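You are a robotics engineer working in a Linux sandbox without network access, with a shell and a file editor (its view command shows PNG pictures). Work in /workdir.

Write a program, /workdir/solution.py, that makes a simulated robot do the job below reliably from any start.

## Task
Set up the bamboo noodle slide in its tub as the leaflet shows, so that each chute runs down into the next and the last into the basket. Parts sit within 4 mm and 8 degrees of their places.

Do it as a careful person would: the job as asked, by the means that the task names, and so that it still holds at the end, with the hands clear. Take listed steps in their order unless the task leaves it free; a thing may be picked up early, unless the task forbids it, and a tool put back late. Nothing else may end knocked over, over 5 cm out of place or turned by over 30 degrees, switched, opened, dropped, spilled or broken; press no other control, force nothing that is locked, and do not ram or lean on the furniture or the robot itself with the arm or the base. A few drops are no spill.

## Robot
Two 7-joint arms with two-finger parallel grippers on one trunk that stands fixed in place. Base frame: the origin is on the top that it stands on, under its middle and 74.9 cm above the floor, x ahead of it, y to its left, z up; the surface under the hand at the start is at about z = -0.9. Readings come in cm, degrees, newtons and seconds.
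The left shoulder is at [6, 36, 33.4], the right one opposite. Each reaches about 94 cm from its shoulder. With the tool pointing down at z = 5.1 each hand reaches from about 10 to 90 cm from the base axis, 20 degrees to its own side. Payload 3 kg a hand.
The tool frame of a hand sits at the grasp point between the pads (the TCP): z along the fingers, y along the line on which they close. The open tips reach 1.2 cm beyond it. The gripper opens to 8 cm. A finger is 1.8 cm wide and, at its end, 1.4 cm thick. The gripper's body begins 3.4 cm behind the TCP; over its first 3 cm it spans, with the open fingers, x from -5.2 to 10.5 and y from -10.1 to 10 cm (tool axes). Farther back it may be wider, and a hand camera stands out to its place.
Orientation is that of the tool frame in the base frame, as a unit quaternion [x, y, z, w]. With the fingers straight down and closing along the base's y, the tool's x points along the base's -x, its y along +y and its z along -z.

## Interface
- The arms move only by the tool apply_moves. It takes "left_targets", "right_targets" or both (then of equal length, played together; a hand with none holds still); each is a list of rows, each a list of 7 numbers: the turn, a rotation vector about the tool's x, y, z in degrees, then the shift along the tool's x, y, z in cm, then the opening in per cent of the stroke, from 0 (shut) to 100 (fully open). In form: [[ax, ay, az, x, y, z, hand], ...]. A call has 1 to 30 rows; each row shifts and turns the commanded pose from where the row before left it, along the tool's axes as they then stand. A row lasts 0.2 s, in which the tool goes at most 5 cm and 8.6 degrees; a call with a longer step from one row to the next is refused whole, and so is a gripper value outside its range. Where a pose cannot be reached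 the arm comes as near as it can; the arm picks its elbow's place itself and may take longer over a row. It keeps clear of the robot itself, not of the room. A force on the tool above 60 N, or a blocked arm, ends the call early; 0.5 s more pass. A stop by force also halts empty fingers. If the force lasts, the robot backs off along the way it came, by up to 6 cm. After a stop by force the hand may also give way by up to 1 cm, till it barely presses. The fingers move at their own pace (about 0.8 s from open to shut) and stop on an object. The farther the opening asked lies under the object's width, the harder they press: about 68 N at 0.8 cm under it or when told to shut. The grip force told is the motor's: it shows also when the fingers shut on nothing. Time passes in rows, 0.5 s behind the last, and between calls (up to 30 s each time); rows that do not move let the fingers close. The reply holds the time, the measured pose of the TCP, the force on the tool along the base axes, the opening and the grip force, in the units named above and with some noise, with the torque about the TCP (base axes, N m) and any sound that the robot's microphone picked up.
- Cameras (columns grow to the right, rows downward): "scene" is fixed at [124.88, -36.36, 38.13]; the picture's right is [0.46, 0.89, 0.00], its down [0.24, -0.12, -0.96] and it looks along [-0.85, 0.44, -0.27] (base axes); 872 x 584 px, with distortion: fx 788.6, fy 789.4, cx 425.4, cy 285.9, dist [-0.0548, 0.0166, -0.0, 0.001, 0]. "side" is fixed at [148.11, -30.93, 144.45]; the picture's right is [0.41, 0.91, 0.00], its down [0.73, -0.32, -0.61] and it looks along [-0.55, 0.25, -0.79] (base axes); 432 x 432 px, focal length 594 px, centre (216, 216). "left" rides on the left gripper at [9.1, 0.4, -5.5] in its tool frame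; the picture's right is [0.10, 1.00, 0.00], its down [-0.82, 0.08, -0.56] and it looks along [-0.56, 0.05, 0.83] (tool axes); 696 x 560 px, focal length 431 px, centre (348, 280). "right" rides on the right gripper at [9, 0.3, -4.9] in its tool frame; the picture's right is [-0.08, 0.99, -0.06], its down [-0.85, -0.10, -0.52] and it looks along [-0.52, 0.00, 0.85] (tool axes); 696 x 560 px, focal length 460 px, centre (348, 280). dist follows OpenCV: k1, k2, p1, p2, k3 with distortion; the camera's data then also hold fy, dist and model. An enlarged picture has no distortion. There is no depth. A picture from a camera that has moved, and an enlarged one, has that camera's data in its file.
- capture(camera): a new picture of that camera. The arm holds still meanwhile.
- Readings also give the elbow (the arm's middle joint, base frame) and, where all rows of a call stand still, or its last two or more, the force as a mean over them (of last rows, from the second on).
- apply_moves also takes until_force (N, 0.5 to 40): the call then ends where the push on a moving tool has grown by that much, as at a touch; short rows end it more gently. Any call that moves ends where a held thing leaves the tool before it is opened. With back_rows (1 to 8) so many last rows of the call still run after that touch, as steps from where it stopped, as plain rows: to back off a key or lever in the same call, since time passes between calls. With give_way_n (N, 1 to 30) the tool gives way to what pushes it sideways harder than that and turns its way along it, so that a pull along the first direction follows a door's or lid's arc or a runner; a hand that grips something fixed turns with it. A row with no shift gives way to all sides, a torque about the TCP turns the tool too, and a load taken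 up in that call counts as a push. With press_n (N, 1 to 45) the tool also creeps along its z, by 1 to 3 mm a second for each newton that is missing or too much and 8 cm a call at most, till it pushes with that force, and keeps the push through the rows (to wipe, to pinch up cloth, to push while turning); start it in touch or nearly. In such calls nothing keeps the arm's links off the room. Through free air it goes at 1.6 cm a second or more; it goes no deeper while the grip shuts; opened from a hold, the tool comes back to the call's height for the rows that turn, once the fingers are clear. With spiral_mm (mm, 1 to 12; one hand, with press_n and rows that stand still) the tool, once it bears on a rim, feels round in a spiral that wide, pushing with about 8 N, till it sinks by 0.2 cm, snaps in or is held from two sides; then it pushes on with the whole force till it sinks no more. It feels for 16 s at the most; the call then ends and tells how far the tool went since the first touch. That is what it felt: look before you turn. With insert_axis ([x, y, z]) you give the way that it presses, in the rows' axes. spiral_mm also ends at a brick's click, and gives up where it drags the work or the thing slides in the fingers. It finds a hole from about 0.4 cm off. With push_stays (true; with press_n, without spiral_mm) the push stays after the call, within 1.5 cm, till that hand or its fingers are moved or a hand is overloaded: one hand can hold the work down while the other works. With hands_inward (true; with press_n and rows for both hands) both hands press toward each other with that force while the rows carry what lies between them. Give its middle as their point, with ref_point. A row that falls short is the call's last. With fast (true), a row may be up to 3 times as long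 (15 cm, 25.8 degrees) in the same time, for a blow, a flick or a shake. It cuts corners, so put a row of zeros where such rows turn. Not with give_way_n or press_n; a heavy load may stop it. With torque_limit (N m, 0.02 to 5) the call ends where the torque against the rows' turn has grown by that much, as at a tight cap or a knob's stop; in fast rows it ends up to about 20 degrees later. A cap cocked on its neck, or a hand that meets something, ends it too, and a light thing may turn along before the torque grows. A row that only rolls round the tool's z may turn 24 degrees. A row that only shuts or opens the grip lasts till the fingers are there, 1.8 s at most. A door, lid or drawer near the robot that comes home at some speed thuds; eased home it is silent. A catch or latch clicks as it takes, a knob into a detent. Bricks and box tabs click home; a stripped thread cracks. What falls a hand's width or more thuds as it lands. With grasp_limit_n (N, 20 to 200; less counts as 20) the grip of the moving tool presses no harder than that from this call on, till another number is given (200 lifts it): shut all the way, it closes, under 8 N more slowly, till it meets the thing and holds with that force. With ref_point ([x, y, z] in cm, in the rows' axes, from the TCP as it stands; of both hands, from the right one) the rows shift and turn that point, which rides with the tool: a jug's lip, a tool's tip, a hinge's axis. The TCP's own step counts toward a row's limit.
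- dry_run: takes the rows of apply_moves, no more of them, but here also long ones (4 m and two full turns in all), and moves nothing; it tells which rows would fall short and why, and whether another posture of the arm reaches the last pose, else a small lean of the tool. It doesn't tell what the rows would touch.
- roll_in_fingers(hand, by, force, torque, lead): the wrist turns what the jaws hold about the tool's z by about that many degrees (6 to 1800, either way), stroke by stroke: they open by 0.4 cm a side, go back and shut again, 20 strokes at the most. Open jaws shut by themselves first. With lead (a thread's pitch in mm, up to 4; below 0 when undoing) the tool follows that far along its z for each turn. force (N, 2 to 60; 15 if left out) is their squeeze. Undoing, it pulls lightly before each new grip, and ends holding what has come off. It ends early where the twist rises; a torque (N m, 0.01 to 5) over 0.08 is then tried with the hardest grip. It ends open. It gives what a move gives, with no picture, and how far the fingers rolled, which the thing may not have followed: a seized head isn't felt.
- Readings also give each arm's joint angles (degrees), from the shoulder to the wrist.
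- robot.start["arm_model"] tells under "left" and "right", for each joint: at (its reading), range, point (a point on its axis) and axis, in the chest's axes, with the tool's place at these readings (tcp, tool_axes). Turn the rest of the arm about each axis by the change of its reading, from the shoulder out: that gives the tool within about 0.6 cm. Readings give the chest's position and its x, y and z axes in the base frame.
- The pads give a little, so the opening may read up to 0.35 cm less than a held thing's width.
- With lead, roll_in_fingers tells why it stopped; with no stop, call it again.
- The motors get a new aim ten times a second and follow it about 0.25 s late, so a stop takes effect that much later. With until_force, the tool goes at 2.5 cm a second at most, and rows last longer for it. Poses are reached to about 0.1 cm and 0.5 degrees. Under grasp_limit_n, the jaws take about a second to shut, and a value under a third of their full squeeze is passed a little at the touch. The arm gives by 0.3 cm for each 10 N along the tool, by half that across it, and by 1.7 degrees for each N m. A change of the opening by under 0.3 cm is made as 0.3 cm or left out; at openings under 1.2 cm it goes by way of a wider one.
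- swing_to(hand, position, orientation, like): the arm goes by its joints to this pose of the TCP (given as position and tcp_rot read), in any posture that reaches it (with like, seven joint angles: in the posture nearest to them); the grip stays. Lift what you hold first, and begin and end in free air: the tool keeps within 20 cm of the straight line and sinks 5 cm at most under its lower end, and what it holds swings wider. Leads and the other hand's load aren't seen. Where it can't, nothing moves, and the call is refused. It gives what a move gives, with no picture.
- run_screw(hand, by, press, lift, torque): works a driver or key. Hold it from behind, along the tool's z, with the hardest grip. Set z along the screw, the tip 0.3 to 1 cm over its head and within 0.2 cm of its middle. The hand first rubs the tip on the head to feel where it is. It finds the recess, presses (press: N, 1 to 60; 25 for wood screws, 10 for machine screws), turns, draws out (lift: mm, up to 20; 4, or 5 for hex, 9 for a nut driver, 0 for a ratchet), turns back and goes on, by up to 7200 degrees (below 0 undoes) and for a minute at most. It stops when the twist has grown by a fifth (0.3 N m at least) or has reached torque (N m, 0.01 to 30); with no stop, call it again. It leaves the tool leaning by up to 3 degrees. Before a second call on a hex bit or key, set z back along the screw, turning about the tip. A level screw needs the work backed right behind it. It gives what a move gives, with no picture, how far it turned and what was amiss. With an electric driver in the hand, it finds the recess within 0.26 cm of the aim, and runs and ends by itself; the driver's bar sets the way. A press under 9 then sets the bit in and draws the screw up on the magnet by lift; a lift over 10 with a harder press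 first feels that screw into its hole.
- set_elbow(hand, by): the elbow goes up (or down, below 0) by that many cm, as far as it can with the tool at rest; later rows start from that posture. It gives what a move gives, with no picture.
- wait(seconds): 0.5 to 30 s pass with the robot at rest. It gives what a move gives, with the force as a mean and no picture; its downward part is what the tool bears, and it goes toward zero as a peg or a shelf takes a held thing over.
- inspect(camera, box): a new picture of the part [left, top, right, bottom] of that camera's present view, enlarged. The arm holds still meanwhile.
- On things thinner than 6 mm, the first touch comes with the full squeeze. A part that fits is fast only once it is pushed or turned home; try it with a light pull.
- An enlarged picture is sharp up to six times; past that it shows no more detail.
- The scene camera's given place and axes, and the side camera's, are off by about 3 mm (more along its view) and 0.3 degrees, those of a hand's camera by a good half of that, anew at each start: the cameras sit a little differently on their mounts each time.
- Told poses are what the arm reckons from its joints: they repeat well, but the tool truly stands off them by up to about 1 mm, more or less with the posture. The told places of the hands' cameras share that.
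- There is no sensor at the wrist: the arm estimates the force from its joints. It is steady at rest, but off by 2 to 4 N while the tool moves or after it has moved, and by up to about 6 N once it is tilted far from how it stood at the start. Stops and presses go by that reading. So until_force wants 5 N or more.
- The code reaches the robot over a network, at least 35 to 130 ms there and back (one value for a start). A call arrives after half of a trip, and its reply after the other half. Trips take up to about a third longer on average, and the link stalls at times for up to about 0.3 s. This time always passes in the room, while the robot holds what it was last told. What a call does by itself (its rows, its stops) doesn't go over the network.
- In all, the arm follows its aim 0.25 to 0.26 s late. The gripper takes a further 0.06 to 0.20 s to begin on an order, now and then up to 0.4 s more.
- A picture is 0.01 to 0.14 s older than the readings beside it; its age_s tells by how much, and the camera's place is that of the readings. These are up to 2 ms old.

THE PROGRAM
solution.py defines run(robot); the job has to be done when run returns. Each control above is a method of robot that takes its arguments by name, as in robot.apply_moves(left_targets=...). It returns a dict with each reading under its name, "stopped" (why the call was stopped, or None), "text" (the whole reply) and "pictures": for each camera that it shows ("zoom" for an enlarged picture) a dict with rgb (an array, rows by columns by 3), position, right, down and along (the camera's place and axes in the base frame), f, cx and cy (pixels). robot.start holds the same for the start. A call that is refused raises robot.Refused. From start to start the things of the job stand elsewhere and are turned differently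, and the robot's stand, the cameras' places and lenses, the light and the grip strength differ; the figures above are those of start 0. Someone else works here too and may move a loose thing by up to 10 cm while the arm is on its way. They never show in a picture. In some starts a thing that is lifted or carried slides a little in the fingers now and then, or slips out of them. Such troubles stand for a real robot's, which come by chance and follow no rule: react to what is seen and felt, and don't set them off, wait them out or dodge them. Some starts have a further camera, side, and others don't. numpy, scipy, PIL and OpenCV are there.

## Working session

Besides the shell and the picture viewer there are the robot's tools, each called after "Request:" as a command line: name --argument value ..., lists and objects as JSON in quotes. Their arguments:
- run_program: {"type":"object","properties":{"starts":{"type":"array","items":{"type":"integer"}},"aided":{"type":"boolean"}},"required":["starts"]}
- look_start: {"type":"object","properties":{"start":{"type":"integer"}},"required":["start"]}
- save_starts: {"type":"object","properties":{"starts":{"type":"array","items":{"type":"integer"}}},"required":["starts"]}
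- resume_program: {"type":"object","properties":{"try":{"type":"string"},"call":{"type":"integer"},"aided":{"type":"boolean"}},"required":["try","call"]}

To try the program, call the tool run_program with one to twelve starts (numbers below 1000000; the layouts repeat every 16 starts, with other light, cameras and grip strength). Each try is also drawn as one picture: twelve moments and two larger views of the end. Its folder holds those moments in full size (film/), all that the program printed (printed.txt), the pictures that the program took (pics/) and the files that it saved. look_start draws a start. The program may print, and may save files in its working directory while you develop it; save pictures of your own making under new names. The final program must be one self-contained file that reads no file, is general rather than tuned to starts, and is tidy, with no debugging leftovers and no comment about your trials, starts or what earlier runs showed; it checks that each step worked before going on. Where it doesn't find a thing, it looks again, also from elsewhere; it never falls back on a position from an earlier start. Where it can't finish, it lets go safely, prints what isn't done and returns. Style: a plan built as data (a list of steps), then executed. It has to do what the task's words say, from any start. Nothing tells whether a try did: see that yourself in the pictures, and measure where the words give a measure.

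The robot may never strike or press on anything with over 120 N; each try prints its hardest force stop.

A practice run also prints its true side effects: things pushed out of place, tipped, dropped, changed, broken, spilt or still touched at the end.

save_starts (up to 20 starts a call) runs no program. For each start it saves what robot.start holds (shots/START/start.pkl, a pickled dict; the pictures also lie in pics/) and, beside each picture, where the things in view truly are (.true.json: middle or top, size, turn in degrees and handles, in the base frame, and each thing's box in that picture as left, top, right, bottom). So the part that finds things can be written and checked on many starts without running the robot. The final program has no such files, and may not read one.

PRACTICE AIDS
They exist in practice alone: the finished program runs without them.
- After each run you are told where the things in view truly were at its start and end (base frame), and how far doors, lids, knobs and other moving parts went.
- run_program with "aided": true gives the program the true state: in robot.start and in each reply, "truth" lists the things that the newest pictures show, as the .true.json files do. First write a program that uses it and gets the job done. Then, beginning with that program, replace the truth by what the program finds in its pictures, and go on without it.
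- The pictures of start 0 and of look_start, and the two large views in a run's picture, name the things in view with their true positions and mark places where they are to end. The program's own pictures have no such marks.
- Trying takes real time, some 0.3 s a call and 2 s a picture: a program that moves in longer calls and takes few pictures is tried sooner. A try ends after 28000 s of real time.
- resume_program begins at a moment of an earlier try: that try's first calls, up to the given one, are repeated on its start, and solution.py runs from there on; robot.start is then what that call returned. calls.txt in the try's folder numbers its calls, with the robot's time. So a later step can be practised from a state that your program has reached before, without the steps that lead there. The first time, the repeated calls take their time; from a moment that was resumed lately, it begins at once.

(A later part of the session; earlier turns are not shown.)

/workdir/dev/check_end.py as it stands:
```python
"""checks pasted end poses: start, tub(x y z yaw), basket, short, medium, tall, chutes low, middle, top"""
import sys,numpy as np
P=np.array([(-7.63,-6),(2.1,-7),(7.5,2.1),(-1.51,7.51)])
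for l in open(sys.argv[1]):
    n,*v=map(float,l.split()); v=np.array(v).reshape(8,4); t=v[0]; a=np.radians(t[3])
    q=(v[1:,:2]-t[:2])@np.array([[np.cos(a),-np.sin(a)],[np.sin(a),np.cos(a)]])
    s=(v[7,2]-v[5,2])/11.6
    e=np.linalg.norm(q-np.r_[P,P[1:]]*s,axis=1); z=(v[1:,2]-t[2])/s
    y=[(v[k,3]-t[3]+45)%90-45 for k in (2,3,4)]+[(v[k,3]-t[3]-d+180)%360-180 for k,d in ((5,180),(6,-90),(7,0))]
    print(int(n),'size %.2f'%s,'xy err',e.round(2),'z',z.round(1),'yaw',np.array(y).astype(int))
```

```bash
cd /workdir && ls runs/039_start8006 | head -20; python3 dev/check_end.py tmp/end037.txt; for d in runs/037_* runs/039_*; do echo "== $d: $(tail -1 $d/printed.txt)"; done; cat runs/039_start8006/printed.txt | tail -30
```

```text
calls.txt
film
film.png
pics
printed.txt
solution.py
6412 size 1.03 xy err [0.03 0.08 0.05 0.05 0.07 0.17 0.07] z [ 1.7  2.7  5.7  8.5  7.5 13.3 19.1] yaw [ 0 -1 -2  0  0  0]
6413 size 1.02 xy err [0.1  0.03 0.09 0.12 0.07 0.11 0.12] z [ 1.7  2.8  5.7  8.6  7.5 13.3 19.1] yaw [-1  0  0 -1 -1 -1]
6414 size 1.05 xy err [0.09 0.1  0.16 0.04 0.02 0.12 0.16] z [ 1.6  2.8  5.6  8.5  7.4 13.2 19. ] yaw [ 0  0  1 -1  0  0]
6415 size 1.00 xy err [0.11 0.1  0.11 0.09 0.23 0.21 0.19] z [ 1.7  2.8  5.7  8.6  7.6 13.4 19.2] yaw [1 0 1 1 0 1]
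6400 size 0.99 xy err [0.25 0.06 0.08 0.13 0.09 0.13 0.03] z [ 1.7  2.8  5.6  8.6  7.5 13.2 19.1] yaw [0 1 1 0 0 0]
6401 size 0.97 xy err [0.03 0.06 0.09 0.15 0.08 0.02 0.16] z [ 1.7  2.8  5.7  8.5  7.5 13.3 19.1] yaw [0 1 0 0 0 0]
6402 size 1.00 xy err [0.18 0.04 0.07 0.08 0.08 0.08 0.16] z [ 1.7  2.8  5.7  8.6  7.6 13.4 19.2] yaw [0 0 0 0 0 0]
6403 size 0.98 xy err [0.12 0.07 0.06 0.09 0.09 0.12 0.19] z [ 1.6  2.7  5.7  8.5  7.5 13.3 19.1] yaw [ 0 -1 -1  0  1  0]
6404 size 0.97 xy err [0.04 0.05 0.08 0.03 0.19 0.08 0.12] z [ 1.7  2.8  5.7  8.6  7.6 13.4 19.2] yaw [0 0 1 0 0 0]
6405 size 0.97 xy err [0.04 0.03 0.07 0.07 0.11 0.2  0.19] z [ 1.6  2.8  5.6  8.6  7.6 13.3 19.2] yaw [0 2 0 0 0 1]
6409 size 1.08 xy err [0.22 0.04 0.04 0.07 0.22 0.13 0.07] z [ 1.7  2.8  5.7  8.5  7.5 13.3 19.1] yaw [0 1 1 0 0 0]
6411 size 0.94 xy err [0.15 0.06 0.01 0.16 0.13 0.1  0.26] z [ 1.6  2.8  5.6  8.6  7.6 13.4 19.2] yaw [0 1 1 1 1 0]
== runs/037_start6400: The slide is set up.
== runs/037_start6401: The slide is set up.
== runs/037_start6402: The slide is set up.
== runs/037_start6403: The slide is set up.
== runs/037_start6404: The slide is set up.
== runs/037_start6405: The slide is set up.
== runs/037_start6409: The slide is set up.
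== runs/037_start6411: The slide is set up.
== runs/037_start6412: The slide is set up.
== runs/037_start6413: The slide is set up.
== runs/037_start6414: The slide is set up.
== runs/037_start6415: The slide is set up.
== runs/039_start6406: The slide is set up.
== runs/039_start6407: The slide is set up.
== runs/039_start6408: The slide is set up.
== runs/039_start6410: The slide is set up.
== runs/039_start8006: The slide is set up.
== runs/039_start8007: The slide is set up.
== runs/039_start8008: The slide is set up.
== runs/039_start8010: The slide is set up.
== runs/039_start8012: The slide is set up.
== runs/039_start8013: The slide is set up.
== runs/039_start8014: The slide is set up.
== runs/039_start8015: The slide is set up.
Next: basket into the ring.
Next: tall post onto its peg.
Looking again: stopped in row 16 (left hand): the held thing left the tool; the commanded pose is now the measured one.
Next: tall post onto its peg.
Next: medium post onto its peg.
Next: short post onto its peg.
Next: chute onto the short post, running into the basket.
Looking again: stopped in row 19 (left hand): the held thing left the tool; the commanded pose is now the measured one.
Next: chute onto the short post, running into the basket.
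Next: chute onto the short post, running into the basket.
Next: chute onto the medium post, running into the low chute.
Looking again: stopped in row 25 (left hand): the held thing left the tool; the commanded pose is now the measured one.
Next: chute onto the medium post, running into the low chute.
Next: chute onto the tall post, running into the middle chute.
Next: chute onto the tall post, running into the middle chute.
Next: chute onto the tall post, running into the middle chute.
The slide is set up.
```

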